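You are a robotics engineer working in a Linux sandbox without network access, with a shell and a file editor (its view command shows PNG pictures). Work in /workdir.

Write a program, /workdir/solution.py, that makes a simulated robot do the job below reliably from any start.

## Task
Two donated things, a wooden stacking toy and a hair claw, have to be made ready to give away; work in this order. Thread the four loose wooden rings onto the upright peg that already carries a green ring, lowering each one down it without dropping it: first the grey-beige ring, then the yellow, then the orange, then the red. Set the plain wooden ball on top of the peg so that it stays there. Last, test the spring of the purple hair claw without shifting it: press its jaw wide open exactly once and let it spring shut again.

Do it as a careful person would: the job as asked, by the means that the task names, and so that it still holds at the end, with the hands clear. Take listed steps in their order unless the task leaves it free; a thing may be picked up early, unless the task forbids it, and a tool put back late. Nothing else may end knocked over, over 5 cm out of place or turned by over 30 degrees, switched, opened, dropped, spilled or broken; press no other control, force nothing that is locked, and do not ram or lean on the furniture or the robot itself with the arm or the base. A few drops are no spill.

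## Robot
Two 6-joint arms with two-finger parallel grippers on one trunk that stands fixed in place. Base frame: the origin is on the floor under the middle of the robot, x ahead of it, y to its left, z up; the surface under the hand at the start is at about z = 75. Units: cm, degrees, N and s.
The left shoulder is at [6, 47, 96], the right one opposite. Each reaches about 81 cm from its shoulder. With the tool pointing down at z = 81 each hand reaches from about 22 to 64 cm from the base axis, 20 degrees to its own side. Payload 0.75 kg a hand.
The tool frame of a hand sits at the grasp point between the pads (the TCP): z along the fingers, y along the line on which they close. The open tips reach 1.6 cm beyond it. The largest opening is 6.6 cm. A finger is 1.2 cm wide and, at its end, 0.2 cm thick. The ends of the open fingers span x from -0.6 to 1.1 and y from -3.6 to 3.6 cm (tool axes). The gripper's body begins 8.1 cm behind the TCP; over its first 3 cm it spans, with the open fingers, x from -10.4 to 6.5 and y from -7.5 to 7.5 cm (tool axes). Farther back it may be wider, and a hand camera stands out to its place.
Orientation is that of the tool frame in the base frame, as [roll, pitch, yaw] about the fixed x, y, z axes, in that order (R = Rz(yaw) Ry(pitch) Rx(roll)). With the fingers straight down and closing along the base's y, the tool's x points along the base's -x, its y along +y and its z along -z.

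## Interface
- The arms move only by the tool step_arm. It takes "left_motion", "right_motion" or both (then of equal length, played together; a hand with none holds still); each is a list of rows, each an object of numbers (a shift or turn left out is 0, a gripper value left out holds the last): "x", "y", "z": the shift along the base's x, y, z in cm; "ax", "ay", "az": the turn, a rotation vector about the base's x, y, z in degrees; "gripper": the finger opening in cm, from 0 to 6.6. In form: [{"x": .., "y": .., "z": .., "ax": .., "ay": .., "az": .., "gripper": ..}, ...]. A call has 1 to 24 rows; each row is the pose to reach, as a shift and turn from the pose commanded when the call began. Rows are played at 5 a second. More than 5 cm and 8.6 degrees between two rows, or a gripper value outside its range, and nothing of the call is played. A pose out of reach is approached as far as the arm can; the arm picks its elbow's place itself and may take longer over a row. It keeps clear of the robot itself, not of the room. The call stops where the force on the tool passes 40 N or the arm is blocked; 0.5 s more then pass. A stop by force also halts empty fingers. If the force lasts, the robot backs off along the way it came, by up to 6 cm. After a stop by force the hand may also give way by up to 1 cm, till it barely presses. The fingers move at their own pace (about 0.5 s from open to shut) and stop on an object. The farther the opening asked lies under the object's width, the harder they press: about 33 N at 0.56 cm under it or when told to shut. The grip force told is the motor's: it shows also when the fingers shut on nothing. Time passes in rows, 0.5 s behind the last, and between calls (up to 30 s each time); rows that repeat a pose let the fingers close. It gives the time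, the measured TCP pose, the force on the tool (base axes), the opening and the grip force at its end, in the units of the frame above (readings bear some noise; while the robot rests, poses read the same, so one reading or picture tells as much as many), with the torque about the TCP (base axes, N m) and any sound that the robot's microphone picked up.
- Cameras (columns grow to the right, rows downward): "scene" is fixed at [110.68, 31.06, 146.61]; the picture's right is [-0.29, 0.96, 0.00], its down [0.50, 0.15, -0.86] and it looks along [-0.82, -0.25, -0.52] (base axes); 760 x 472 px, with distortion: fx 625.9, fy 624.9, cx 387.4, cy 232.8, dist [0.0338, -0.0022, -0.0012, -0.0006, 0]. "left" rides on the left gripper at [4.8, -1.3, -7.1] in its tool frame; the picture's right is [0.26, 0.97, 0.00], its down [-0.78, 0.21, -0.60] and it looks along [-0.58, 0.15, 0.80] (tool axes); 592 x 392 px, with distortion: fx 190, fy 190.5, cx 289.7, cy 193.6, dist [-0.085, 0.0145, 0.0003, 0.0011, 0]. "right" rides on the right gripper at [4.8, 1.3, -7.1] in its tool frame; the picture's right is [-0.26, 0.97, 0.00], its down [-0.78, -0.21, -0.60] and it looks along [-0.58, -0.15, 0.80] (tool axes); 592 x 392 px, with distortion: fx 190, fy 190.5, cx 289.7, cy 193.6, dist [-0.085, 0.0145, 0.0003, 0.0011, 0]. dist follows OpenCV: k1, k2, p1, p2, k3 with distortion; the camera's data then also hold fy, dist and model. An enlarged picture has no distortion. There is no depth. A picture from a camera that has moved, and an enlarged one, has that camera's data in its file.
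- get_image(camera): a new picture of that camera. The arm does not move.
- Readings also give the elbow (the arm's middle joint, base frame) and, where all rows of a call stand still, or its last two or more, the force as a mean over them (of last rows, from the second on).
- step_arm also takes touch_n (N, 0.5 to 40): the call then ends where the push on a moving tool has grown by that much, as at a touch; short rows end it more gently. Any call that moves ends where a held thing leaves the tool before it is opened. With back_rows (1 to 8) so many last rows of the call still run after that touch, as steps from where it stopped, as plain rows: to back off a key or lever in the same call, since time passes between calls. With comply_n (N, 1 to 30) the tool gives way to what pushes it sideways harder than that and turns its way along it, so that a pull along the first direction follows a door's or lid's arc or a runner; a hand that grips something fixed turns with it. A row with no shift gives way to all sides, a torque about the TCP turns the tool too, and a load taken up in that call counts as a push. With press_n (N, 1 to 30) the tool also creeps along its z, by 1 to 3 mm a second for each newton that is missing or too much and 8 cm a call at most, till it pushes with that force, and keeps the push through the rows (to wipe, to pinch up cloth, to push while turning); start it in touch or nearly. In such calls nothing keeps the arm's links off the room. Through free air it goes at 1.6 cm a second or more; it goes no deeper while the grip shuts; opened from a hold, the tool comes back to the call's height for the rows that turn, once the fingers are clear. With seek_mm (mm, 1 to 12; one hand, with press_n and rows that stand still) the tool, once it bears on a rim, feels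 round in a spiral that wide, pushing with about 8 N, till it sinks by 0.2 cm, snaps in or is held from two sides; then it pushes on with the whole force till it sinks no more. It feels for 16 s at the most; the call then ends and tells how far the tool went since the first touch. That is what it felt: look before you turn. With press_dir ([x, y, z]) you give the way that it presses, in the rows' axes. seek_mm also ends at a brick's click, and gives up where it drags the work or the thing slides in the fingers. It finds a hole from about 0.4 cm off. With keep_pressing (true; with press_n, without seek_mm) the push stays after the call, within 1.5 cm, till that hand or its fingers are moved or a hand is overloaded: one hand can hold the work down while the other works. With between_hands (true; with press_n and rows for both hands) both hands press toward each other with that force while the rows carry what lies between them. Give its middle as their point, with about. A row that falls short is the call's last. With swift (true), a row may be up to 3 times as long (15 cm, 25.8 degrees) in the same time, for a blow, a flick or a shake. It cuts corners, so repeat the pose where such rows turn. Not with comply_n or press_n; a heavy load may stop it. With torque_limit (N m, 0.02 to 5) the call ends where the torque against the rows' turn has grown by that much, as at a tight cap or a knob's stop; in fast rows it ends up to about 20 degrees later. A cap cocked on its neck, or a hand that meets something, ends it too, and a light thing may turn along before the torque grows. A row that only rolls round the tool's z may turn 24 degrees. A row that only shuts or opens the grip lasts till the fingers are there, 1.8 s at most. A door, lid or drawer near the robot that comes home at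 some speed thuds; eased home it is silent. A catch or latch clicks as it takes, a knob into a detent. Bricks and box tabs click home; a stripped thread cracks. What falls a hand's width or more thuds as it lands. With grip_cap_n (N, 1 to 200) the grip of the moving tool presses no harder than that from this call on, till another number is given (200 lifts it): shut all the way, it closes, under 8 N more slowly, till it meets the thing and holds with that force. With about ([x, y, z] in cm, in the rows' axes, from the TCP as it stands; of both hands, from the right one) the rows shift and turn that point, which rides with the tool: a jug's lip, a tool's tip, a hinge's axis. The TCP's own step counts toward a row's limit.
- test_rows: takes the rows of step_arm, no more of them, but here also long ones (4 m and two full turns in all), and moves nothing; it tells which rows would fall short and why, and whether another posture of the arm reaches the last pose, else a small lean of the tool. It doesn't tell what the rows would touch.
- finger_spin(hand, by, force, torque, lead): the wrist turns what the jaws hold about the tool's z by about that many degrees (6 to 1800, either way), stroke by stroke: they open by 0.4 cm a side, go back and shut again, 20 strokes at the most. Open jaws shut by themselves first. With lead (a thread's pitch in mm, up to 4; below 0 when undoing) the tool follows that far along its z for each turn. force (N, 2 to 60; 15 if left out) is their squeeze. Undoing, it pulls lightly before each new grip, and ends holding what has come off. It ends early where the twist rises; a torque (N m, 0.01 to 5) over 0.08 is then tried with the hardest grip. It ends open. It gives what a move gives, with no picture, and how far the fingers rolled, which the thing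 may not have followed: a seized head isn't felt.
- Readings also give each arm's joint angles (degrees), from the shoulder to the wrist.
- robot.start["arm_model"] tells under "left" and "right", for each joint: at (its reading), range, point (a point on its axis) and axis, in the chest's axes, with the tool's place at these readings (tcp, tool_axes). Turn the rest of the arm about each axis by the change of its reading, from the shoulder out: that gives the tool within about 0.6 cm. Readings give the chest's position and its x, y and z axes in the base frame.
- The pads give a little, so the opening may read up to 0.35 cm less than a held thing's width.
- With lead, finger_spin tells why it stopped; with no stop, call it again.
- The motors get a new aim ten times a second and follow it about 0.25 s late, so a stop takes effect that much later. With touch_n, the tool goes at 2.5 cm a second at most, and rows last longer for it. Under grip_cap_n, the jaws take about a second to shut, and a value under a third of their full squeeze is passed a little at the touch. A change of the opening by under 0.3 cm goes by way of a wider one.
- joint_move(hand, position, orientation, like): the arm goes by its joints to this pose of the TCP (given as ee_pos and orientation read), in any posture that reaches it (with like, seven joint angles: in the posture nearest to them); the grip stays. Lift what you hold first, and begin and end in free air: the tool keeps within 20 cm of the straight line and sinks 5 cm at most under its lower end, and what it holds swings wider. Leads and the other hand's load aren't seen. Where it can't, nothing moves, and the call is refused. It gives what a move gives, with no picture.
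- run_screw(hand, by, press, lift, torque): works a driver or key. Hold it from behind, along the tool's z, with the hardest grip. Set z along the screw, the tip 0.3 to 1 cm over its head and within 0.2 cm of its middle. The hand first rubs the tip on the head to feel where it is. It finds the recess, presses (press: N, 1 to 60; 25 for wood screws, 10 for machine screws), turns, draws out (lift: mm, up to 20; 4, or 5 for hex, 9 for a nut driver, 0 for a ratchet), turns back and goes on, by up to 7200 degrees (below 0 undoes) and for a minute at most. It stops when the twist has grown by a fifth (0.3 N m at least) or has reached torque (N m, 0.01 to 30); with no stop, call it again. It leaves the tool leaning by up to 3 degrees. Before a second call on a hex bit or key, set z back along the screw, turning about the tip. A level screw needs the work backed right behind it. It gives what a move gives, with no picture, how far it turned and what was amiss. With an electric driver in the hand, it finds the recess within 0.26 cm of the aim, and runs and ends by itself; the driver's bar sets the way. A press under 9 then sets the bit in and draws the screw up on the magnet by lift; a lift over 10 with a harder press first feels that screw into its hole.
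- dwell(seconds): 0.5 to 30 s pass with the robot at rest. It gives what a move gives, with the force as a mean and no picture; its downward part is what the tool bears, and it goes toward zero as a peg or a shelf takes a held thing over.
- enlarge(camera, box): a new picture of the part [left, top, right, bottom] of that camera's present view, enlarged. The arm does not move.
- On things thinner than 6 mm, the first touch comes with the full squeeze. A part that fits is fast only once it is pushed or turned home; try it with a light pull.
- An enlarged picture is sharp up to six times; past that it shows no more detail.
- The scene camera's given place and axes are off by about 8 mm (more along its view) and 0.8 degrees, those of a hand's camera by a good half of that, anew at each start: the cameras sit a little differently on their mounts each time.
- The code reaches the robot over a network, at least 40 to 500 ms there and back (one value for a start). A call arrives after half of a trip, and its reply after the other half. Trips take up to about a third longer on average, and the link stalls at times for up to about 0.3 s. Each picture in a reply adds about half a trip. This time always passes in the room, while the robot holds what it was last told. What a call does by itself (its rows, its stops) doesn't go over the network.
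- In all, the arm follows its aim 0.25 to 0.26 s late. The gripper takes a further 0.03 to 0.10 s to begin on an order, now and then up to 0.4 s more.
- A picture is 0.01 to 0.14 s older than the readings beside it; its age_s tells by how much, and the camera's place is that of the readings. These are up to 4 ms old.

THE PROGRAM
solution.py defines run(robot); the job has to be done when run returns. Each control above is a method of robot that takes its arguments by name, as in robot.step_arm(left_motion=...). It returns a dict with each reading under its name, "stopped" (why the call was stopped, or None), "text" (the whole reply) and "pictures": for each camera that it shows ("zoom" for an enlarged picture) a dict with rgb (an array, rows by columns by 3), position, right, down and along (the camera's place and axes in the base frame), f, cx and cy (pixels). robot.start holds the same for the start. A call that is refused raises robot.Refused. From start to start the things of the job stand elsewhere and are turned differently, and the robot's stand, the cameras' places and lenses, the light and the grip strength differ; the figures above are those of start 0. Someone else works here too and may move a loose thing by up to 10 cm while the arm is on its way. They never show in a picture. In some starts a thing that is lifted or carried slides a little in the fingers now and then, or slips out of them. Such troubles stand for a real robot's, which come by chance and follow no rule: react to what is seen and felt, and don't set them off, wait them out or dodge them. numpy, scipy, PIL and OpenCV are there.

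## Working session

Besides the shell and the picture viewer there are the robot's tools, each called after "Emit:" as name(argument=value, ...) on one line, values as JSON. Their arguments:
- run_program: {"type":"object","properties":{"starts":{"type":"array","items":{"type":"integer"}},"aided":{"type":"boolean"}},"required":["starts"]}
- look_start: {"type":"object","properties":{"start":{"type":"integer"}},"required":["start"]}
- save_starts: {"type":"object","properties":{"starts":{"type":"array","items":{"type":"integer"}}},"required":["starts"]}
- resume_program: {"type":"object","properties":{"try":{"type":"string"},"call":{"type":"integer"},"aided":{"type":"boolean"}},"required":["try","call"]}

Start 0 reads:
time: 0.0
left_ee_pos: [39.62, 47.07, 108.36]
left_orientation: [-180.0, -0.6, 179.9]
left_wrist_force: [0.3, -0.2, 0.2]
left_torque: [-0.01, 0.03, -0.04]
left_width: 6.61
left_finger_force: 0.0
left_joint angles: [-0.1, -3.9, 0.0, 90.1, 0.0, 94.4, -0.2]
left_elbow: [9.88, 46.93, 126.27]
right_ee_pos: [30.54, -40.75, 108.86]
right_orientation: [180.0, -0.4, -179.9]
right_wrist_force: [1.7, 0.1, 1.0]
right_torque: [-0.04, 0.08, 0.03]
right_width: 6.61
right_finger_force: 0.0
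right_joint angles: [14.2, -19.6, 0.0, 104.7, 0.1, 95.3, 14.1]
right_elbow: [1.78, -48.29, 126.24]
chest position: [0.0, 0.01, 96.01]
chest axes: [[1.0, 0.0, 0.0], [0.0, 1.0, 0.0], [0.0, 0.0, 1.0]]
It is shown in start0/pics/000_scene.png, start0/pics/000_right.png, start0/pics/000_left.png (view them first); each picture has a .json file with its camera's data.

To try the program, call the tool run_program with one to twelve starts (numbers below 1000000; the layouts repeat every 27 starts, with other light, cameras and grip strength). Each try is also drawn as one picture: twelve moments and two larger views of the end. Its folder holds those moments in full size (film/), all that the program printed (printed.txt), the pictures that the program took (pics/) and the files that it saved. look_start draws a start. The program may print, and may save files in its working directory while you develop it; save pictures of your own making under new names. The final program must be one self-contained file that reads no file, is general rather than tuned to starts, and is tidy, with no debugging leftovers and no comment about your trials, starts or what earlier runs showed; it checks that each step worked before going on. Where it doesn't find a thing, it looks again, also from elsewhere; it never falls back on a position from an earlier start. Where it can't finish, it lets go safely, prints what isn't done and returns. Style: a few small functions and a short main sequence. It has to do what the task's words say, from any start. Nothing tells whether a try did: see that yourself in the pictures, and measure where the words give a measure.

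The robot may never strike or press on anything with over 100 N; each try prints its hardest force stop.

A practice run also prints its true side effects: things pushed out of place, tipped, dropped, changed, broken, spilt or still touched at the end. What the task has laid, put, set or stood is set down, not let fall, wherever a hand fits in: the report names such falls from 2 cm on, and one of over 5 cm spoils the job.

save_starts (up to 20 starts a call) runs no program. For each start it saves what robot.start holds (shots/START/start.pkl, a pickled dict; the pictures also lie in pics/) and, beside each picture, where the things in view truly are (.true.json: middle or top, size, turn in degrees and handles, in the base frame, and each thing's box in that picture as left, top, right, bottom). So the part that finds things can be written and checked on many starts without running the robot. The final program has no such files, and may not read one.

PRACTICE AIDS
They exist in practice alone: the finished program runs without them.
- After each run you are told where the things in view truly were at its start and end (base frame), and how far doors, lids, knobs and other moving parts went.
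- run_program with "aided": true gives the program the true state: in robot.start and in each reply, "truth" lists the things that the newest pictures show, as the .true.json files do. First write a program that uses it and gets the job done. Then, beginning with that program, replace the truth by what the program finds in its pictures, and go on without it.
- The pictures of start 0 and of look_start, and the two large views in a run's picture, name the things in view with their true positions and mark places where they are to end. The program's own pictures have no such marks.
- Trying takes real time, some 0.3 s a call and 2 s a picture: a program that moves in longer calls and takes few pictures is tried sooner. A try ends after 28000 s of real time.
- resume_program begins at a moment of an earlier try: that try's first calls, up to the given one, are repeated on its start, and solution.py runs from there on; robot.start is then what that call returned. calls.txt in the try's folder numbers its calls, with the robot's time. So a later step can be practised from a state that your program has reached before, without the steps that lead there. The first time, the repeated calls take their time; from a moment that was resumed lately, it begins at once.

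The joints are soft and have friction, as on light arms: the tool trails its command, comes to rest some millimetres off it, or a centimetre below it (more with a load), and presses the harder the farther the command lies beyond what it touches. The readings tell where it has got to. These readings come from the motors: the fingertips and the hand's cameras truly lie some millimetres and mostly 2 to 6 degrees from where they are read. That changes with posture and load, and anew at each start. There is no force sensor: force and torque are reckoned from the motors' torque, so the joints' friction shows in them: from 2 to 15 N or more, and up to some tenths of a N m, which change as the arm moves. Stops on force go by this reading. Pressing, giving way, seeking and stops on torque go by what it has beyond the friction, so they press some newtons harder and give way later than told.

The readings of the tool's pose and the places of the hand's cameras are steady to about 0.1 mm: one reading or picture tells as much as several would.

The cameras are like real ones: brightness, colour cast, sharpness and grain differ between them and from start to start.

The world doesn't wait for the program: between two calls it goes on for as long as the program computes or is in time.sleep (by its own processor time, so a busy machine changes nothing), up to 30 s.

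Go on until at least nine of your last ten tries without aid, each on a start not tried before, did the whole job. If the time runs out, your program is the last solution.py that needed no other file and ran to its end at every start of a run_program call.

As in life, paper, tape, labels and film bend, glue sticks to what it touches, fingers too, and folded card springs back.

```bash
cd /workdir; ls -laR . | head -50; cat start0/pics/*.json; nproc; free -g; python3 -c "import numpy, scipy, cv2, PIL; print(numpy.__version__, scipy.__version__, cv2.__version__, PIL.__version__)"; python3 --version; pip list 2>/dev/null
```

```text
.:
total 16
drwxr-xr-x  4 agent agent 4096 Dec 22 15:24 .
drwxr-xr-x 22 root  root  4096 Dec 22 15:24 ..
drwxr-xr-x  2 agent agent 4096 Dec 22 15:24 pics
drwxr-xr-x  3 agent agent 4096 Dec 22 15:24 start0

./pics:
total 8
drwxr-xr-x 2 agent agent 4096 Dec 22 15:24 .
drwxr-xr-x 4 agent agent 4096 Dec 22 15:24 ..

./start0:
total 12
drwxr-xr-x 3 agent agent 4096 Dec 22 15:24 .
drwxr-xr-x 4 agent agent 4096 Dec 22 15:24 ..
drwxr-xr-x 2 agent agent 4096 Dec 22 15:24 pics

./start0/pics:
total 1052
drwxr-xr-x 2 agent agent   4096 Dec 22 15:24 .
drwxr-xr-x 3 agent agent   4096 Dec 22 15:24 ..
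-rw-r--r-- 1 agent agent    273 Jan  1  1970 000_left.json
-rw-r--r-- 1 agent agent 282932 Jan  1  1970 000_left.png
-rw-r--r-- 1 agent agent    276 Jan  1  1970 000_right.json
-rw-r--r-- 1 agent agent 326818 Jan  1  1970 000_right.png
-rw-r--r-- 1 agent agent    276 Jan  1  1970 000_scene.json
-rw-r--r-- 1 agent agent 441510 Jan  1  1970 000_scene.png
{"position": [34.93, 45.81, 115.58], "right": [-0.2532, 0.9674, 0.0017], "down": [0.7821, 0.2037, 0.5889], "along": [0.5694, 0.1504, -0.8082], "f": 190.0, "cx": 289.7, "cy": 193.6, "fy": 190.5, "dist": [-0.085, 0.0145, 0.0003, 0.0011, 0], "model": "radial", "age_s": 0.035}{"position": [25.65, -39.48, 115.93], "right": [0.2566, 0.9665, -0.0015], "down": [0.7793, -0.2059, 0.5918], "along": [0.5717, -0.1531, -0.8061], "f": 190.0, "cx": 289.7, "cy": 193.6, "fy": 190.5, "dist": [-0.085, 0.0145, 0.0003, 0.0011, 0], "model": "radial", "age_s": 0.034}{"position": [110.68, 31.06, 146.61], "right": [-0.2868, 0.958, 0.0], "down": [0.4966, 0.1487, -0.8552], "along": [-0.8192, -0.2453, -0.5184], "f": 625.9, "cx": 387.4, "cy": 232.8, "fy": 624.9, "dist": [0.0338, -0.0022, -0.0012, -0.0006, 0], "model": "radial", "age_s": 0.043}2
               total        used        free      shared  buff/cache   available
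Mem:               3           0           3           0           0           3
Swap:              0           0           0
2.3.5 1.16.1 4.12.0 12.3.0
Python 3.13.15
```

View /workdir/start0/pics/000_scene.png

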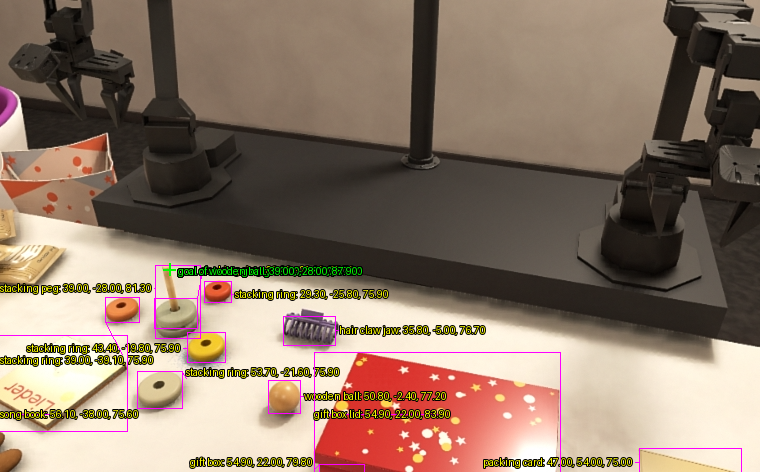

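View /workdir/start0/pics/000_right.png

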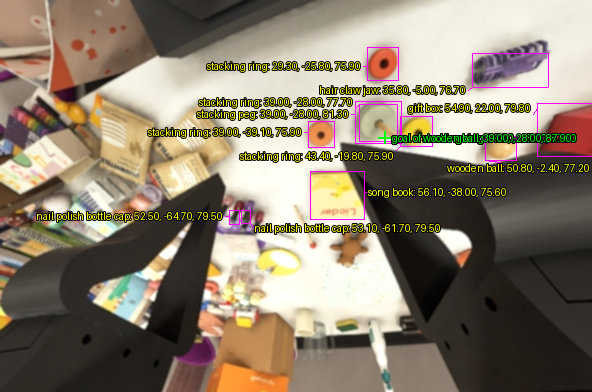

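View /workdir/start0/pics/000_left.png

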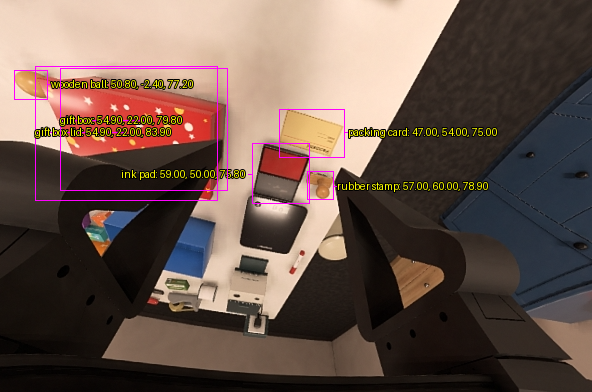

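Emit:
save_starts(starts=[0,1,2,3,4,5,6,7,8,9,10,11,12,13,14,15,16,17,18,19])

```text
shots/0: start.pkl, pics/000_scene.true.json, pics/000_right.true.json, pics/000_left.true.json
shots/1: start.pkl, pics/000_scene.true.json, pics/000_right.true.json, pics/000_left.true.json
shots/2: start.pkl, pics/000_scene.true.json, pics/000_right.true.json, pics/000_left.true.json
shots/3: start.pkl, pics/000_scene.true.json, pics/000_right.true.json, pics/000_left.true.json
shots/4: start.pkl, pics/000_scene.true.json, pics/000_right.true.json, pics/000_left.true.json
shots/5: start.pkl, pics/000_scene.true.json, pics/000_right.true.json, pics/000_left.true.json
shots/6: start.pkl, pics/000_scene.true.json, pics/000_right.true.json, pics/000_left.true.json
shots/7: start.pkl, pics/000_scene.true.json, pics/000_right.true.json, pics/000_left.true.json
shots/8: start.pkl, pics/000_scene.true.json, pics/000_right.true.json, pics/000_left.true.json
shots/9: start.pkl, pics/000_scene.true.json, pics/000_right.true.json, pics/000_left.true.json
shots/10: start.pkl, pics/000_scene.true.json, pics/000_right.true.json, pics/000_left.true.json
shots/11: start.pkl, pics/000_scene.true.json, pics/000_right.true.json, pics/000_left.true.json
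shots/12: start.pkl, pics/000_scene.true.json, pics/000_right.true.json, pics/000_left.true.json
shots/13: start.pkl, pics/000_scene.true.json, pics/000_right.true.json, pics/000_left.true.json
shots/14: start.pkl, pics/000_scene.true.json, pics/000_right.true.json, pics/000_left.true.json
shots/15: start.pkl, pics/000_scene.true.json, pics/000_right.true.json, pics/000_left.true.json
shots/16: start.pkl, pics/000_scene.true.json, pics/000_right.true.json, pics/000_left.true.json
shots/17: start.pkl, pics/000_scene.true.json, pics/000_right.true.json, pics/000_left.true.json
shots/18: start.pkl, pics/000_scene.true.json, pics/000_right.true.json, pics/000_left.true.json
shots/19: start.pkl, pics/000_scene.true.json, pics/000_right.true.json, pics/000_left.true.json
```

```bash
cd /workdir; ls shots/0 shots/0/pics; cat shots/0/pics/000_scene.true.json; echo; python3 -c "
import pickle
d=pickle.load(open('shots/0/start.pkl','rb'))
for k,v in d.items():
    if k=='pictures':
        for c,p in v.items():
            print(c,{a:(b if a!='rgb' else b.shape) for a,b in p.items()})
    else: print(k,repr(v))
"
```

```text
shots/0:
pics
start.pkl

shots/0/pics:
000_left.json
000_left.png
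000_left.true.json
000_right.json
000_right.png
000_right.true.json
000_scene.json
000_scene.png
000_scene.true.json
{"time_s": 0.0, "things": [{"name": "stacking ring", "centre": [53.7, -21.6, 75.9], "size": [6.4, 6.1, 1.8], "yaw": -84.0, "tilt": 0, "foot_top_z": [75.0, 76.8], "box": [137, 371, 182, 408]}, {"name": "stacking peg", "centre": [39.0, -28.0, 81.3], "size": [7.2, 7.2, 12.6], "yaw": -90.0, "tilt": 0, "foot_top_z": [75.0, 87.6], "box": [155, 265, 200, 338]}, {"name": "stacking ring", "centre": [43.4, -19.8, 75.9], "size": [5.8, 5.5, 1.8], "yaw": -9.0, "tilt": 0, "foot_top_z": [75.0, 76.8], "box": [187, 332, 225, 362]}, {"name": "stacking ring", "centre": [39.0, -39.1, 75.9], "size": [5.4, 5.1, 1.8], "yaw": 85.0, "tilt": 0, "foot_top_z": [75.0, 76.8], "box": [105, 297, 139, 322]}, {"name": "stacking ring", "centre": [29.3, -25.8, 75.9], "size": [4.9, 4.7, 1.8], "yaw": -129.0, "tilt": 0, "foot_top_z": [75.0, 76.8], "box": [204, 281, 231, 302]}, {"name": "wooden ball", "centre": [50.8, -2.4, 77.2], "size": [4.6, 4.6, 4.5], "yaw": -67.0, "tilt": 0, "foot_top_z": [75.0, 79.5], "box": [268, 380, 300, 413]}, {"name": "hair claw jaw", "centre": [35.8, -5.0, 76.7], "moves": "turns", "axis": [0.0, -1.0, 0.0], "pivot": [34.6, -5.0, 78.1], "now": -0.0, "shut_open": [0.0, 60.0], "box": [283, 316, 335, 345]}, {"name": "packing card", "centre": [47.0, 54.0, 75.0], "size": [12.7, 7.6, 0.0], "yaw": -90.0, "tilt": 0, "foot_top_z": [75.0, 75.0], "box": [639, 448, 741, 477]}, {"name": "stacking ring", "centre": [39.0, -28.0, 77.7], "size": [6.8, 6.5, 1.8], "yaw": -90.0, "tilt": 0, "foot_top_z": [76.8, 78.6], "box": [154, 298, 197, 328]}, {"name": "ink pad", "centre": [59.0, 50.0, 75.8], "size": [11.0, 14.4, 1.6], "yaw": -90.0, "tilt": 0, "foot_top_z": [75.0, 76.6]}, {"name": "rubber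 stamp", "centre": [57.0, 60.0, 78.9], "size": [6.2, 3.2, 7.8], "yaw": -90.0, "tilt": 0, "foot_top_z": [75.0, 82.8], "handles": [[57.0, 60.0, 81.1]]}, {"name": "gift box lid", "centre": [54.9, 22.0, 83.9], "size": [28.0, 18.0, 2.0], "yaw": -88.0, "tilt": 0, "foot_top_z": [82.9, 84.9], "box": [314, 352, 560, 475]}, {"name": "nail polish bottle cap", "centre": [53.1, -61.7, 79.5], "size": [1.6, 1.6, 6.0], "yaw": -90.0, "tilt": 0, "foot_top_z": [76.5, 82.5]}, {"name": "song book", "centre": [56.1, -38.0, 75.6], "size": [14.0, 14.0, 1.2], "yaw": -102.0, "tilt": 0, "foot_top_z": [75.0, 76.2], "box": [-7, 335, 127, 431]}, {"name": "gift box", "centre": [54.9, 22.0, 79.8], "size": [27.3, 17.3, 9.7], "yaw": -88.0, "tilt": 0, "foot_top_z": [75.0, 84.7], "box": [319, 464, 364, 475]}, {"name": "nail polish bottle cap", "centre": [52.5, -64.7, 79.5], "size": [1.6, 1.6, 6.0], "yaw": -90.0, "tilt": 0, "foot_top_z": [76.5, 82.5]}]}
stopped None
text 'time: 0.0\nleft_ee_pos: [39.62, 47.07, 108.36]\nleft_orientation: [-180.0, -0.6, 179.9]\nleft_wrist_force: [0.3, -0.2, 0.2]\nleft_torque: [-0.01, 0.03, -0.04]\nleft_width: 6.61\nleft_finger_force: 0.0\nleft_joint angles: [-0.1, -3.9, 0.0, 90.1, 0.0, 94.4, -0.2]\nleft_elbow: [9.88, 46.93, 126.27]\nright_ee_pos: [30.54, -40.75, 108.86]\nright_orientation: [180.0, -0.4, -179.9]\nright_wrist_force: [1.7, 0.1, 1.0]\nright_torque: [-0.04, 0.08, 0.03]\nright_width: 6.61\nright_finger_force: 0.0\nright_joint angles: [14.2, -19.6, 0.0, 104.7, 0.1, 95.3, 14.1]\nright_elbow: [1.78, -48.29, 126.24]\nchest position: [0.0, 0.01, 96.01]\nchest axes: [[1.0, 0.0, 0.0], [0.0, 1.0, 0.0], [0.0, 0.0, 1.0]]'
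time 0.0
left_ee_pos [39.62, 47.07, 108.36]
left_orientation [-180.0, -0.6, 179.9]
left_wrist_force [0.3, -0.2, 0.2]
left_torque [-0.01, 0.03, -0.04]
left_width 6.61
left_finger_force 0.0
left_joint angles [-0.1, -3.9, 0.0, 90.1, 0.0, 94.4, -0.2]
left_elbow [9.88, 46.93, 126.27]
right_ee_pos [30.54, -40.75, 108.86]
right_orientation [180.0, -0.4, -179.9]
right_wrist_force [1.7, 0.1, 1.0]
right_torque [-0.04, 0.08, 0.03]
right_width 6.61
right_finger_force 0.0
right_joint angles [14.2, -19.6, 0.0, 104.7, 0.1, 95.3, 14.1]
right_elbow [1.78, -48.29, 126.24]
chest position [0.0, 0.01, 96.01]
chest axes [[1.0, 0.0, 0.0], [0.0, 1.0, 0.0], [0.0, 0.0, 1.0]]
scene {'position': array([110.68,  31.06, 146.61]), 'right': array([-0.2868,  0.958 ,  0.    ]), 'down': array([ 0.4966,  0.1487, -0.8552]), 'along': array([-0.8192, -0.2453, -0.5184]), 'f': 625.9, 'cx': 387.4, 'cy': 232.8, 'fy': 624.9, 'dist': array([ 0.0338, -0.0022, -0.0012, -0.0006,  0.    ]), 'model': 'radial', 'age_s': 0.043, 'rgb': (472, 760, 3)}
right {'position': array([ 25.65, -39.48, 115.93]), 'right': array([ 0.2566,  0.9665, -0.0015]), 'down': array([ 0.7793, -0.2059,  0.5918]), 'along': array([ 0.5717, -0.1531, -0.8061]), 'f': 190.0, 'cx': 289.7, 'cy': 193.6, 'fy': 190.5, 'dist': array([-0.085 ,  0.0145,  0.0003,  0.0011,  0.    ]), 'model': 'radial', 'age_s': 0.034, 'rgb': (392, 592, 3)}
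left {'position': array([ 34.93,  45.81, 115.58]), 'right': array([-0.2532,  0.9674,  0.0017]), 'down': array([0.7821, 0.2037, 0.5889]), 'along': array([ 0.5694,  0.1504, -0.8082]), 'f': 190.0, 'cx': 289.7, 'cy': 193.6, 'fy': 190.5, 'dist': array([-0.085 ,  0.0145,  0.0003,  0.0011,  0.    ]), 'model': 'radial', 'age_s': 0.035, 'rgb': (392, 592, 3)}
arm_model {'left': {'at': [-0.12, -3.92, 0.0, 90.1, 0.01, 94.41, -0.23], 'range': [[-175.0, 175.0], [-104.0, 70.0], [0.0, 0.0], [2.0, 178.0], [-175.0, 175.0], [-105.0, 126.0], [-175.0, 175.0]], 'point': [[6.0, 47.0, -4.8], [6.0, 47.0, 0.0], [6.0, 47.0, 0.0], [9.89, 47.01, 30.34], [29.85, 47.05, 31.67], [39.83, 47.07, 32.33], [39.72, 47.07, 21.86]], 'axis': [[0.0, 0.0, -1.0], [-0.0021, 1.0, 0.0], [0.0, 0.0, 0.0], [-0.0021, 1.0, 0.0], [-0.9978, -0.0021, -0.0665], [-0.0021, 1.0, -0.0002], [0.0105, 0.0002, 0.9999]], 'slides': [False, False, False, False, False, False, False], 'tcp': [39.62, 47.07, 12.36], 'tool_axes': [[-1.0, 0.0011, 0.0097], [0.0011, 1.0, -0.0003], [-0.0097, -0.0002, -1.0]]}, 'right': {'at': [14.19, -19.59, 0.0, 104.66, 0.13, 95.31, 14.09], 'range': [[-175.0, 175.0], [-104.0, 70.0], [0.0, 0.0], [2.0, 178.0], [-175.0, 175.0], [-105.0, 126.0], [-175.0, 175.0]], 'point': [[6.0, -47.0, -4.81], [6.0, -47.0, 0.0], [6.0, -47.0, 0.0], [1.69, -48.09, 30.26], [21.01, -43.2, 31.98], [30.67, -40.76, 32.84], [30.59, -40.76, 22.36]], 'axis': [[0.0, 0.0, 1.0], [-0.2452, 0.9695, 0.0], [0.0, 0.0, 0.0], [-0.2452, 0.9695, 0.0], [0.9659, 0.2443, 0.0859], [-0.2454, 0.9694, 0.0023], [-0.007, 0.0006, -1.0]], 'slides': [False, False, False, False, False, False, False], 'tcp': [30.53, -40.75, 12.86], 'tool_axes': [[-1.0, -0.0012, 0.0062], [-0.0012, 1.0, 0.0006], [-0.0062, 0.0006, -1.0]]}}
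```

Emit:
save_starts(starts=[20,21,22,23,24,25,26,27,28,29,30,31,32,33,34,35,36,37,38,39])

```text
shots/20: start.pkl, pics/000_scene.true.json, pics/000_right.true.json, pics/000_left.true.json
shots/21: start.pkl, pics/000_scene.true.json, pics/000_right.true.json, pics/000_left.true.json
shots/22: start.pkl, pics/000_scene.true.json, pics/000_right.true.json, pics/000_left.true.json
shots/23: start.pkl, pics/000_scene.true.json, pics/000_right.true.json, pics/000_left.true.json
shots/24: start.pkl, pics/000_scene.true.json, pics/000_right.true.json, pics/000_left.true.json
shots/25: start.pkl, pics/000_scene.true.json, pics/000_right.true.json, pics/000_left.true.json
shots/26: start.pkl, pics/000_scene.true.json, pics/000_right.true.json, pics/000_left.true.json
shots/27: start.pkl, pics/000_scene.true.json, pics/000_right.true.json, pics/000_left.true.json
shots/28: start.pkl, pics/000_scene.true.json, pics/000_right.true.json, pics/000_left.true.json
shots/29: start.pkl, pics/000_scene.true.json, pics/000_right.true.json, pics/000_left.true.json
shots/30: start.pkl, pics/000_scene.true.json, pics/000_right.true.json, pics/000_left.true.json
shots/31: start.pkl, pics/000_scene.true.json, pics/000_right.true.json, pics/000_left.true.json
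shots/32: start.pkl, pics/000_scene.true.json, pics/000_right.true.json, pics/000_left.true.json
shots/33: start.pkl, pics/000_scene.true.json, pics/000_right.true.json, pics/000_left.true.json
shots/34: start.pkl, pics/000_scene.true.json, pics/000_right.true.json, pics/000_left.true.json
shots/35: start.pkl, pics/000_scene.true.json, pics/000_right.true.json, pics/000_left.true.json
shots/36: start.pkl, pics/000_scene.true.json, pics/000_right.true.json, pics/000_left.true.json
shots/37: start.pkl, pics/000_scene.true.json, pics/000_right.true.json, pics/000_left.true.json
shots/38: start.pkl, pics/000_scene.true.json, pics/000_right.true.json, pics/000_left.true.json
shots/39: start.pkl, pics/000_scene.true.json, pics/000_right.true.json, pics/000_left.true.json
```

```bash
cd /workdir; mkdir -p dev view; cat > dev/lay.py <<'E'
import json,pickle,sys,numpy as np,cv2
for s in range(40):
    try: d=pickle.load(open(f'shots/{s}/start.pkl','rb'))
    except: continue
    th={}
    for c in ['scene','right','left']:
        for t in json.load(open(f'shots/{s}/pics/000_{c}.true.json'))['things']:
            th[(t['name'],tuple(t['centre']))]=t
    print('==',s,d['right_ee_pos'],d['left_ee_pos'],d['chest position'],d['pictures']['scene']['position'],d['pictures']['scene']['f'],d['pictures']['right']['f'])
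    out=[]
    for (n,c),t in sorted(th.items(),key=lambda kv:(kv[0][0],-kv[1].get('size',[0])[0])):
        if any(w in n for w in['ring','peg','ball','claw']): out.append(f"{n.split()[-1]} {c} {t.get('size','')} {t.get('yaw','')} {t.get('axis','')} {t.get('pivot','')}")
        elif n in('song book','gift box'): out.append(f"{n} {c} {t.get('yaw')}")
    print('  '+'\n  '.join(out))
E
python3 dev/lay.py | head -180
```

```text
== 0 [30.54, -40.75, 108.86] [39.62, 47.07, 108.36] [0.0, 0.01, 96.01] [110.68  31.06 146.61] 625.9 190.0
  gift box (54.9, 22.0, 79.8) -88.0
  jaw (35.8, -5.0, 76.7)   [0.0, -1.0, 0.0] [34.6, -5.0, 78.1]
  song book (56.1, -38.0, 75.6) -102.0
  peg (39.0, -28.0, 81.3) [7.2, 7.2, 12.6] -90.0  
  ring (39.0, -28.0, 77.7) [6.8, 6.5, 1.8] -90.0  
  ring (53.7, -21.6, 75.9) [6.4, 6.1, 1.8] -84.0  
  ring (43.4, -19.8, 75.9) [5.8, 5.5, 1.8] -9.0  
  ring (39.0, -39.1, 75.9) [5.4, 5.1, 1.8] 85.0  
  ring (29.3, -25.8, 75.9) [4.9, 4.7, 1.8] -129.0  
  ball (50.8, -2.4, 77.2) [4.6, 4.6, 4.5] -67.0  
== 1 [32.22, -37.92, 109.04] [39.65, 46.93, 108.61] [0.01, -0.01, 96.0] [ 92.   -48.47 141.21] 494.1 190.0
  gift box (49.9, 27.0, 79.8) -88.0
  jaw (30.8, 0.0, 76.7)   [0.0, -1.0, 0.0] [29.6, 0.0, 78.1]
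  peg (34.0, -23.0, 81.3) [7.2, 7.2, 12.6] -90.0  
  ring (34.0, -23.0, 77.7) [6.8, 6.5, 1.8] -90.0  
  ring (58.2, -15.8, 75.9) [6.4, 6.1, 1.8] -144.0  
  ring (37.0, -13.0, 75.9) [5.8, 5.5, 1.8] -90.0  
  ring (27.7, -32.1, 75.9) [5.4, 5.1, 1.8] 46.0  
  ring (24.3, -22.6, 75.9) [4.9, 4.7, 1.8] 22.0  
  ball (52.3, -2.1, 77.2) [4.6, 4.6, 4.5] 76.0  
== 2 [41.42, -35.11, 109.07] [39.64, 47.06, 108.6] [-0.0, -0.01, 96.01] [ 90.89 -51.3  142.48] 545.5 190.0
  gift box (54.9, 27.0, 79.8) -88.0
  jaw (35.8, 0.0, 76.7)   [0.0, -1.0, 0.0] [34.6, 0.0, 78.1]
  song book (56.1, -33.0, 75.6) -102.0
  peg (39.0, -23.0, 81.3) [7.2, 7.2, 12.6] -90.0  
  ring (39.0, -23.0, 77.7) [6.8, 6.5, 1.8] -90.0  
  ring (52.7, -18.2, 75.9) [6.4, 6.1, 1.8] -160.0  
  ring (42.0, -13.0, 75.9) [5.8, 5.5, 1.8] -90.0  
  ring (38.0, -32.8, 75.9) [5.4, 5.1, 1.8] 19.0  
  ring (30.2, -22.2, 75.9) [4.9, 4.7, 1.8] 24.0  
  ball (49.2, 4.4, 77.2) [4.6, 4.6, 4.5] 150.0  
== 3 [40.59, -38.99, 106.36] [39.6, 46.97, 105.8] [-0.0, 0.01, 96.0] [110.59  12.38 158.77] 620.1 190.0
  jaw (40.8, -5.0, 76.7)   [0.0, -1.0, 0.0] [39.6, -5.0, 78.1]
  song book (61.1, -38.0, 75.6) -102.0
  peg (44.0, -28.0, 81.3) [7.2, 7.2, 12.6] -90.0  
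  ring (44.0, -28.0, 77.7) [6.8, 6.5, 1.8] -90.0  
  ring (59.1, -22.6, 75.9) [6.4, 6.1, 1.8] -118.0  
  ring (45.9, -19.2, 75.9) [5.8, 5.5, 1.8] -103.0  
  ring (39.6, -38.0, 75.9) [5.4, 5.1, 1.8] -126.0  
  ring (34.3, -29.5, 75.9) [4.9, 4.7, 1.8] 87.0  
  ball (57.9, -0.5, 77.2) [4.6, 4.6, 4.5] 164.0  
== 4 [34.87, -36.73, 115.57] [39.56, 47.05, 103.65] [-0.0, -0.0, 96.0] [-18.   -32.88 158.15] 637.8 190.0
  gift box (54.9, 27.0, 79.8) -88.0
  jaw (35.8, 0.0, 76.7)   [0.0, -1.0, 0.0] [34.6, 0.0, 78.1]
  peg (38.5, -22.2, 81.3) [7.2, 7.2, 12.6] 140.0  
  ring (38.5, -22.2, 77.7) [6.8, 6.5, 1.8] 140.0  
  ring (50.4, -15.5, 75.9) [6.4, 6.1, 1.8] -153.0  
  ring (40.7, -11.5, 75.9) [5.8, 5.5, 1.8] -120.0  
  ring (39.1, -32.4, 75.9) [5.4, 5.1, 1.8] 96.0  
  ring (28.3, -19.9, 75.9) [4.9, 4.7, 1.8] -91.0  
  ball (59.2, -17.6, 77.2) [4.6, 4.6, 4.5] 94.0  
== 5 [36.02, -35.97, 106.33] [39.59, 47.06, 105.84] [0.01, -0.0, 95.99] [102.11 -43.14 143.18] 580.3 190.0
  gift box (54.9, 22.0, 79.8) -88.0
  jaw (35.8, -5.0, 76.7)   [0.0, -1.0, 0.0] [34.6, -5.0, 78.1]
  song book (56.1, -38.0, 75.6) -102.0
  peg (39.8, -26.6, 81.3) [7.2, 7.2, 12.6] -175.0  
  ring (39.8, -26.6, 77.7) [6.8, 6.5, 1.8] -175.0  
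  ring (51.2, -21.7, 75.9) [6.4, 6.1, 1.8] 96.0  
  ring (42.0, -18.0, 75.9) [5.8, 5.5, 1.8] -90.0  
  ring (35.5, -36.5, 75.9) [5.4, 5.1, 1.8] -63.0  
  ring (30.5, -27.7, 75.9) [4.9, 4.7, 1.8] 126.0  
  ball (55.4, -3.7, 77.2) [4.6, 4.6, 4.5] 147.0  
== 6 [39.98, -33.51, 106.33] [29.01, 1.32, 106.02] [-0.02, -0.01, 96.0] [100.24  23.58 185.69] 637.8 190.0
  claw (33.4, 0.0, 77.2) [9.0, 2.3, 4.4] -90.0  
  jaw (35.8, 0.0, 76.7)   [0.0, -1.0, 0.0] [34.6, 0.0, 78.1]
  song book (56.1, -33.0, 75.6) -102.0
  peg (38.0, -22.2, 81.3) [7.2, 7.2, 12.6] 126.0  
  ring (38.0, -22.2, 77.7) [6.8, 6.5, 1.8] 126.0  
  ring (60.0, -14.6, 75.9) [6.4, 6.1, 1.8] 13.0  
  ring (42.0, -13.0, 75.9) [5.8, 5.5, 1.8] -90.0  
  ring (36.3, -32.0, 75.9) [5.4, 5.1, 1.8] 4.0  
  ring (26.9, -22.1, 75.9) [4.9, 4.7, 1.8] -111.0  
  ball (44.6, 1.8, 77.2) [4.6, 4.6, 4.5] -128.0  
== 7 [35.24, -33.91, 109.04] [39.62, 46.96, 108.57] [-0.0, -0.0, 96.0] [ 68.71  63.3  158.75] 555.1 190.0
  gift box (49.9, 27.0, 79.8) -88.0
  jaw (30.8, 0.0, 76.7)   [0.0, -1.0, 0.0] [29.6, 0.0, 78.1]
  song book (51.1, -33.0, 75.6) -102.0
  peg (36.4, -23.7, 81.3) [7.2, 7.2, 12.6] -145.0  
  ring (36.4, -23.7, 77.7) [6.8, 6.5, 1.8] -145.0  
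  ring (50.8, -15.9, 75.9) [6.4, 6.1, 1.8] 6.0  
  ring (38.5, -10.5, 75.9) [5.8, 5.5, 1.8] -88.0  
  ring (34.6, -34.4, 75.9) [5.4, 5.1, 1.8] -120.0  
  ring (23.8, -20.4, 75.9) [4.9, 4.7, 1.8] 154.0  
  ball (38.5, -2.6, 77.2) [4.6, 4.6, 4.5] -60.0  
== 8 [39.15, -43.69, 112.31] [39.68, 47.02, 111.83] [-0.0, 0.0, 95.99] [ 81.79 -34.28 166.15] 545.6 190.0
  jaw (30.8, 0.0, 76.7)   [0.0, -1.0, 0.0] [29.6, 0.0, 78.1]
  peg (34.4, -24.5, 81.3) [7.2, 7.2, 12.6] 165.0  
  ring (49.9, -15.9, 75.9) [6.4, 6.1, 1.8] -171.0  
  ring (39.6, -10.9, 75.9) [5.8, 5.5, 1.8] -29.0  
  ring (37.1, -33.4, 75.9) [5.4, 5.1, 1.8] -178.0  
  ring (25.1, -20.8, 75.9) [4.9, 4.7, 1.8] 15.0  
  ball (47.9, 3.8, 77.2) [4.6, 4.6, 4.5] 20.0  
== 9 [29.78, -29.43, 114.88] [39.58, 46.93, 103.62] [0.01, -0.01, 96.0] [ 88.71 -26.63 169.85] 531.8 190.0
  gift box (54.9, 27.0, 79.8) -88.0
  jaw (35.8, 0.0, 76.7)   [0.0, -1.0, 0.0] [34.6, 0.0, 78.1]
  peg (39.0, -24.8, 81.3) [7.2, 7.2, 12.6] -40.0  
  ring (39.0, -24.8, 77.7) [6.8, 6.5, 1.8] -40.0  
  ring (60.2, -18.1, 75.9) [6.4, 6.1, 1.8] -148.0  
  ring (42.0, -13.0, 75.9) [5.8, 5.5, 1.8] -90.0  
  ring (37.1, -36.3, 75.9) [5.4, 5.1, 1.8] 164.0  
  ring (28.7, -26.9, 75.9) [4.9, 4.7, 1.8] 171.0  
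  ball (54.6, -5.3, 77.2) [4.6, 4.6, 4.5] 89.0  
== 10 [30.26, -44.67, 108.86] [39.63, 47.02, 108.45] [0.01, -0.01, 96.01] [ 80.17 -25.35 172.33] 536.0 190.0
  jaw (30.8, -5.0, 76.7)   [0.0, -1.0, 0.0] [29.6, -5.0, 78.1]
  peg (34.0, -28.0, 81.3) [7.2, 7.2, 12.6] -90.0  
  ring (34.0, -28.0, 77.7) [6.8, 6.5, 1.8] -90.0  
  ring (53.7, -22.8, 75.9) [6.4, 6.1, 1.8] 74.0  
  ring (37.5, -18.7, 75.9) [5.8, 5.5, 1.8] 33.0  
  ring (32.9, -36.9, 75.9) [5.4, 5.1, 1.8] 100.0  
  ring (24.1, -30.7, 75.9) [4.9, 4.7, 1.8] 105.0  
  ball (56.4, -7.6, 77.2) [4.6, 4.6, 4.5] 89.0  
== 11 [35.89, -44.79, 112.84] [29.02, 1.74, 106.07] [-0.01, 0.01, 96.01] [ 81.59  -1.2  157.63] 552.3 190.0
  claw (33.4, 0.0, 77.2) [9.0, 2.3, 4.4] -90.0  
  jaw (35.8, 0.0, 76.7)   [0.0, -1.0, 0.0] [34.6, 0.0, 78.1]
  peg (39.0, -23.0, 81.3) [7.2, 7.2, 12.6] -90.0  
  ring (39.0, -23.0, 77.7) [6.8, 6.5, 1.8] -90.0  
  ring (51.6, -16.8, 75.9) [6.4, 6.1, 1.8] -53.0  
  ring (41.2, -14.8, 75.9) [5.8, 5.5, 1.8] -91.0  
  ring (38.5, -34.4, 75.9) [5.4, 5.1, 1.8] -24.0  
  ring (31.1, -24.4, 75.9) [4.9, 4.7, 1.8] 178.0  
  ball (43.1, 4.1, 77.2) [4.6, 4.6, 4.5] -176.0  
== 12 [29.14, -30.04, 114.48] [29.02, 0.7, 106.04] [-0.01, -0.02, 96.0] [ 85.96  18.09 154.52] 547.8 190.0
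  claw (38.4, 0.0, 77.2) [9.0, 2.3, 4.4] -90.0  
  jaw (40.8, 0.0, 76.7)   [0.0, -1.0, 0.0] [39.6, 0.0, 78.1]
  peg (42.7, -22.8, 81.3) [7.2, 7.2, 12.6] 72.0  
  ring (42.7, -22.8, 77.7) [6.8, 6.5, 1.8] 72.0  
  ring (62.2, -16.6, 75.9) [6.4, 6.1, 1.8] -170.0  
  ring (47.4, -11.9, 75.9) [5.8, 5.5, 1.8] -98.0  
  ring (37.0, -32.9, 75.9) [5.4, 5.1, 1.8] 17.0  
  ring (30.6, -22.3, 75.9) [4.9, 4.7, 1.8] -55.0  
  ball (50.5, 3.8, 77.2) [4.6, 4.6, 4.5] 2.0  
== 13 [33.29, -38.31, 114.39] [39.73, 46.97, 113.89] [-0.01, 0.01, 96.0] [-11.5  -38.97 168.68] 453.4 190.0
  gift box (54.9, 27.0, 79.8) -88.0
  jaw (35.8, 0.0, 76.7)   [0.0, -1.0, 0.0] [34.6, 0.0, 78.1]
  peg (39.0, -23.0, 81.3) [7.2, 7.2, 12.6] -90.0  
  ring (39.0, -23.0, 77.7) [6.8, 6.5, 1.8] -90.0  
  ring (62.0, -18.1, 75.9) [6.4, 6.1, 1.8] 129.0  
  ring (40.8, -12.9, 75.9) [5.8, 5.5, 1.8] -45.0  
  ring (26.7, -39.5, 75.9) [5.4, 5.1, 1.8] -12.0  
  ring (24.6, -27.1, 75.9) [4.9, 4.7, 1.8] -32.0  
  ball (56.4, 4.4, 77.2) [4.6, 4.6, 4.5] -108.0  
== 14 [32.78, -46.98, 118.35] [29.01, -0.03, 105.87] [0.01, 0.0, 96.0] [ 78.2  -63.17 141.07] 573.8 190.0
  claw (28.4, 0.0, 77.2) [9.0, 2.3, 4.4] -90.0  
  jaw (30.8, 0.0, 76.7)   [0.0, -1.0, 0.0] [29.6, 0.0, 78.1]
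  peg (34.0, -23.0, 81.3) [7.2, 7.2, 12.6] -90.0  
  ring (34.0, -23.0, 77.7) [6.8, 6.5, 1.8] -90.0  
  ring (45.4, -16.4, 75.9) [6.4, 6.1, 1.8] -32.0  
  ring (35.6, -12.9, 75.9) [5.8, 5.5, 1.8] 119.0  
  ring (30.6, -34.1, 75.9) [5.4, 5.1, 1.8] -162.0  
  ring (25.2, -21.2, 75.9) [4.9, 4.7, 1.8] 105.0  
  ball (37.6, 0.6, 77.2) [4.6, 4.6, 4.5] -48.0  
== 15 [34.95, -29.98, 106.3] [29.04, 0.58, 106.03] [-0.01, -0.01, 96.01] [103.83 -10.42 144.42] 493.7 190.0
  claw (38.4, 0.0, 77.2) [9.0, 2.3, 4.4] -90.0  
  jaw (40.8, 0.0, 76.7)   [0.0, -1.0, 0.0] [39.6, 0.0, 78.1]
  song book (61.1, -33.0, 75.6) -102.0
  peg (44.0, -23.0, 81.3) [7.2, 7.2, 12.6] -90.0  
  ring (44.0, -23.0, 77.7) [6.8, 6.5, 1.8] -90.0  
  ring (61.3, -17.2, 75.9) [6.4, 6.1, 1.8] -33.0  
  ring (47.0, -11.3, 75.9) [5.8, 5.5, 1.8] 166.0  
  ring (44.9, -31.8, 75.9) [5.4, 5.1, 1.8] 155.0  
  ring (33.4, -26.4, 75.9) [4.9, 4.7, 1.8] 93.0  
  ball (52.6, 2.3, 77.2) [4.6, 4.6, 4.5] -150.0  
== 16 [34.43, -36.82, 113.81] [28.95, 1.96, 106.07] [-0.01, 0.0, 96.01] [104.46 -25.44 141.7 ] 518.1 190.0
  claw (38.4, 0.0, 77.2) [9.0, 2.3, 4.4] -90.0  
  jaw (40.8, 0.0, 76.7)   [0.0, -1.0, 0.0] [39.6, 0.0, 78.1]
  peg (44.6, -24.6, 81.3) [7.2, 7.2, 12.6] -98.0  
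  ring (44.6, -24.6, 77.7) [6.8, 6.5, 1.8] -98.0  
  ring (55.6, -16.0, 75.9) [6.4, 6.1, 1.8] 154.0  
  ring (47.0, -13.0, 75.9) [5.8, 5.5, 1.8] -90.0  
  ring (44.4, -32.9, 75.9) [5.4, 5.1, 1.8] -84.0  
  ring (34.7, -28.0, 75.9) [4.9, 4.7, 1.8] 8.0  
  ball (62.3, -4.9, 77.2) [4.6, 4.6, 4.5] 147.0  
== 17 [31.85, -30.79, 109.2] [28.75, 3.87, 106.07] [0.01, 0.01, 95.99] [ 85.79 -15.82 161.01] 489.9 190.0
  claw (38.4, 0.0, 77.2) [9.0, 2.3, 4.4] -90.0  
  jaw (40.8, 0.0, 76.7)   [0.0, -1.0, 0.0] [39.6, 0.0, 78.1]
  song book (61.1, -33.0, 75.6) -102.0
  peg (44.8, -22.6, 81.3) [7.2, 7.2, 12.6] 159.0  
  ring (44.8, -22.6, 77.7) [6.8, 6.5, 1.8] 159.0  
  ring (61.4, -14.6, 75.9) [6.4, 6.1, 1.8] -137.0  
```

```bash
cd /workdir; python3 dev/lay.py | sed -n 181,290p | grep -v '77.7)' | cut -c1-120 | awk '/^==/{printf "\n%s\n",$0;next}{gsub(/\[[0-9., ]*\] /,"");printf "%s;",$0}'; cat > dev/mont.py <<'E'
import sys,cv2,numpy as np
def mont(ims,cols,w=None,labels=None):
    if w: ims=[cv2.resize(i,(w,int(round(i.shape[0]*w/i.shape[1]))),interpolation=cv2.INTER_AREA if w<i.shape[1] else cv2.INTER_CUBIC) for i in ims]
    H=max(i.shape[0] for i in ims);W=max(i.shape[1] for i in ims)
    rows=(len(ims)+cols-1)//cols
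    out=np.zeros((rows*H,cols*W,3),np.uint8)
    for k,i in enumerate(ims):
        r,c=divmod(k,cols); out[r*H:r*H+i.shape[0],c*W:c*W+i.shape[1]]=i
        if labels: cv2.putText(out,str(labels[k]),(c*W+3,r*H+14),0,0.5,(0,255,0),1)
    return out
if __name__=='__main__':
    out,cols,w=sys.argv[1],int(sys.argv[2]),int(sys.argv[3])
    fs=sys.argv[4:]
    cv2.imwrite(out,mont([cv2.imread(f) for f in fs],cols,w,['/'.join(f.split('/')[1:]).replace('pics/','').replace('.png','') for f in fs]))
E
python3 dev/mont.py view/a.png 4 480 $(for i in $(seq 1 16); do echo shots/$i/pics/000_scene.png; done)
python3 dev/mont.py view/b.png 4 480 $(for i in $(seq 1 16); do echo shots/$i/pics/000_right.png; done)
```

```text
  ring (47.0, -13.0, 75.9) -90.0  ;  ring (43.1, -32.2, 75.9) 102.0  ;  ring (30.8, -16.5, 75.9) -52.0  ;  ball (46.4, -1.6, 77.2) -168.0  ;
== 18 [32.98, -39.91, 116.65] [39.58, 47.07, 103.7] [0.01, -0.01, 95.99] [-21.43 -35.85 155.06] 637.8 190.0
  gift box (54.9, 27.0, 79.8) -88.0;  jaw (35.8, 0.0, 76.7)   [0.0, -1.0, 0.0] [34.6, 0.0, 78.1];  peg (37.0, -23.1, 81.3) -91.0  ;  ring (52.5, -16.0, 75.9) -122.0  ;  ring (41.1, -8.4, 75.9) 163.0  ;  ring (34.7, -33.4, 75.9) -129.0  ;  ring (23.8, -19.4, 75.9) 114.0  ;  ball (63.5, -9.1, 77.2) -3.0  ;
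== 19 [40.55, -40.04, 106.33] [28.96, 1.53, 106.08] [0.0, 0.0, 96.0] [ 92.71 -15.49 155.79] 477.7 190.0
  claw (38.4, 0.0, 77.2) -90.0  ;  jaw (40.8, 0.0, 76.7)   [0.0, -1.0, 0.0] [39.6, 0.0, 78.1];  song book (61.1, -33.0, 75.6) -102.0;  peg (42.2, -25.1, 81.3) 93.0  ;  ring (62.4, -16.8, 75.9) 86.0  ;  ring (46.4, -14.9, 75.9) 177.0  ;  ring (36.7, -36.4, 75.9) 171.0  ;  ring (33.1, -20.4, 75.9) 71.0  ;  ball (53.1, 3.0, 77.2) 55.0  ;
== 20 [25.65, -33.07, 118.01] [39.6, 46.99, 103.64] [-0.01, -0.02, 96.03] [ 63.4   66.52 159.07] 482.3 190.0
  gift box (49.9, 27.0, 79.8) -88.0;  jaw (30.8, 0.0, 76.7)   [0.0, -1.0, 0.0] [29.6, 0.0, 78.1];  peg (34.4, -25.3, 81.3) 171.0  ;  ring (53.4, -17.3, 75.9) -99.0  ;  ring (39.2, -8.5, 75.9) -116.0  ;  ring (34.0, -37.5, 75.9) 105.0  ;  ring (25.1, -29.4, 75.9) -81.0  ;  ball (49.7, 0.1, 77.2) 152.0  ;
== 21 [26.65, -32.22, 118.68] [39.59, 46.95, 103.68] [-0.01, 0.01, 96.0] [ 76.81  35.01 172.02] 637.8 190.0
  gift box (49.9, 27.0, 79.8) -88.0;  jaw (30.8, 0.0, 76.7)   [0.0, -1.0, 0.0] [29.6, 0.0, 78.1];  peg (32.6, -25.1, 81.3) -78.0  ;  ring (49.3, -17.6, 75.9) -61.0  ;  ring (38.8, -15.5, 75.9) -120.0  ;  ring (34.0, -34.1, 75.9) -27.0  ;  ring (23.5, -22.9, 75.9) 0.0  ;  ball (44.8, 5.3, 77.2) -89.0  ;
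== 22 [28.72, -30.42, 116.92] [39.59, 46.98, 103.62] [-0.0, -0.0, 96.01] [ 58.32 -47.98 174.44] 432.5 190.0
  gift box (59.9, 27.0, 79.8) -88.0;  jaw (40.8, 0.0, 76.7)   [0.0, -1.0, 0.0] [39.6, 0.0, 78.1];  peg (44.3, -25.0, 81.3) 87.0  ;  ring (62.6, -16.4, 75.9) 112.0  ;  ring (52.2, -10.4, 75.9) -114.0  ;  ring (46.5, -36.7, 75.9) 62.0  ;  ring (27.8, -25.9, 75.9) -115.0  ;  ball (56.9, 3.1, 77.2) 27.0  ;
== 23 [29.42, -33.07, 112.76] [29.05, 0.31, 106.4] [0.01, -0.0, 95.99] [ 69.1   31.79 154.32] 637.8 190.0
  claw (33.4, 0.0, 77.2) -90.0  ;  jaw (35.8, 0.0, 76.7)   [0.0, -1.0, 0.0] [34.6, 0.0, 78.1];  peg (35.7, -21.9, 81.3) 96.0  ;  ring (51.4, -16.8, 75.9) 78.0  ;  ring (40.6, -11.6, 75.9) -108.0  ;  ring (38.9, -35.0, 75.9) -84.0  ;  ring (22.4, -21.4, 75.9) 25.0  ;  ball (60.8, -17.2, 77.2) 52.0  ;
== 24 [26.48, -36.3, 113.0] [39.68, 47.02, 112.6] [0.0, 0.0, 96.01] [107.24  19.3  158.95] 587.0 190.0
  gift box (54.9, 27.0, 79.8) -88.0;  jaw (35.8, 0.0, 76.7)   [0.0, -1.0, 0.0] [34.6, 0.0, 78.1];  peg (36.5, -25.0, 81.3) -64.0  ;  ring (50.4, -16.3, 75.9) -131.0  ;  ring (41.4, -14.4, 75.9) 89.0  ;  ring (38.4, -39.2, 75.9) -74.0  ;  ring (25.3, -31.7, 75.9) -30.0  ;  ball (59.4, 0.9, 77.2) -79.0  ;
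== 25 [26.17, -32.65, 119.38] [29.04, 0.76, 106.1] [0.01, 0.02, 96.0] [ 30.66 -83.3  136.21] 565.8 190.0
  gift box (49.9, 27.0, 79.8) -88.0;  claw (28.4, 0.0, 77.2) -90.0  ;  jaw (30.8, 0.0, 76.7)   [0.0, -1.0, 0.0] [29.6, 0.0, 78.1];  peg (35.1, -23.3, 81.3) 79.0  ;  ring (54.7, -17.9, 75.9) -137.0  ;  ring (37.0, -13.0, 75.9) -90.0  ;  ring (24.9, -32.4, 75.9) 10.0  ;  ring (22.5, -22.3, 75.9) -102.0  ;  ball (57.3, -8.0, 77.2) 31.0  ;
== 26 [29.62, -29.55, 117.31] [29.01, 0.35, 105.98] [0.01, -0.0, 96.02] [ 71.83  44.57 137.44] 584.8 190.0
  claw (33.4, 0.0, 77.2) -90.0  ;  jaw (35.8, 0.0, 76.7)   [0.0, -1.0, 0.0] [34.6, 0.0, 78.1];  peg (39.0, -23.0, 81.3) -90.0  ;  ring (59.2, -16.1, 75.9) -84.0  ;  ring (41.3, -13.1, 75.9) 85.0  ;  ring (36.6, -32.8, 75.9) 149.0  ;  ring (30.3, -24.6, 75.9) -132.0  ;  ball (52.1, -6.6, 77.2) 165.0  ;
== 27 [31.78, -44.1, 112.15] [39.68, 47.07, 111.62] [-0.0, 0.0, 95.99] [107.4   26.34 151.11] 580.1 190.0
  jaw (35.8, -5.0, 76.7)   [0.0, -1.0, 0.0] [34.6, -5.0, 78.1];  peg (39.0, -28.0, 81.3) -90.0  ;  ring (53.7, -21.6, 75.9) -84.0  ;  ring (43.4, -19.8, 75.9) -9.0  ;  ring (39.0, -39.1, 75.9) 85.0  ;  ring (29.3, -25.8, 75.9) -129.0  ;  ball (50.8, -2.4, 77.2) -67.0  ;
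== 28 [28.36, -30.74, 118.8] [39.57, 46.95, 103.63] [0.02, 0.01, 96.0] [ 90.6   33.03 163.32] 637.8 190.0
  gift box (49.9, 27.0, 79.8) -88.0;  jaw (30.8, 0.0, 76.7)   [0.0, -1.0, 0.0] [29.6, 0.0, 78.1];  peg (34.0, -23.0, 81.3) -90.0  ;
```

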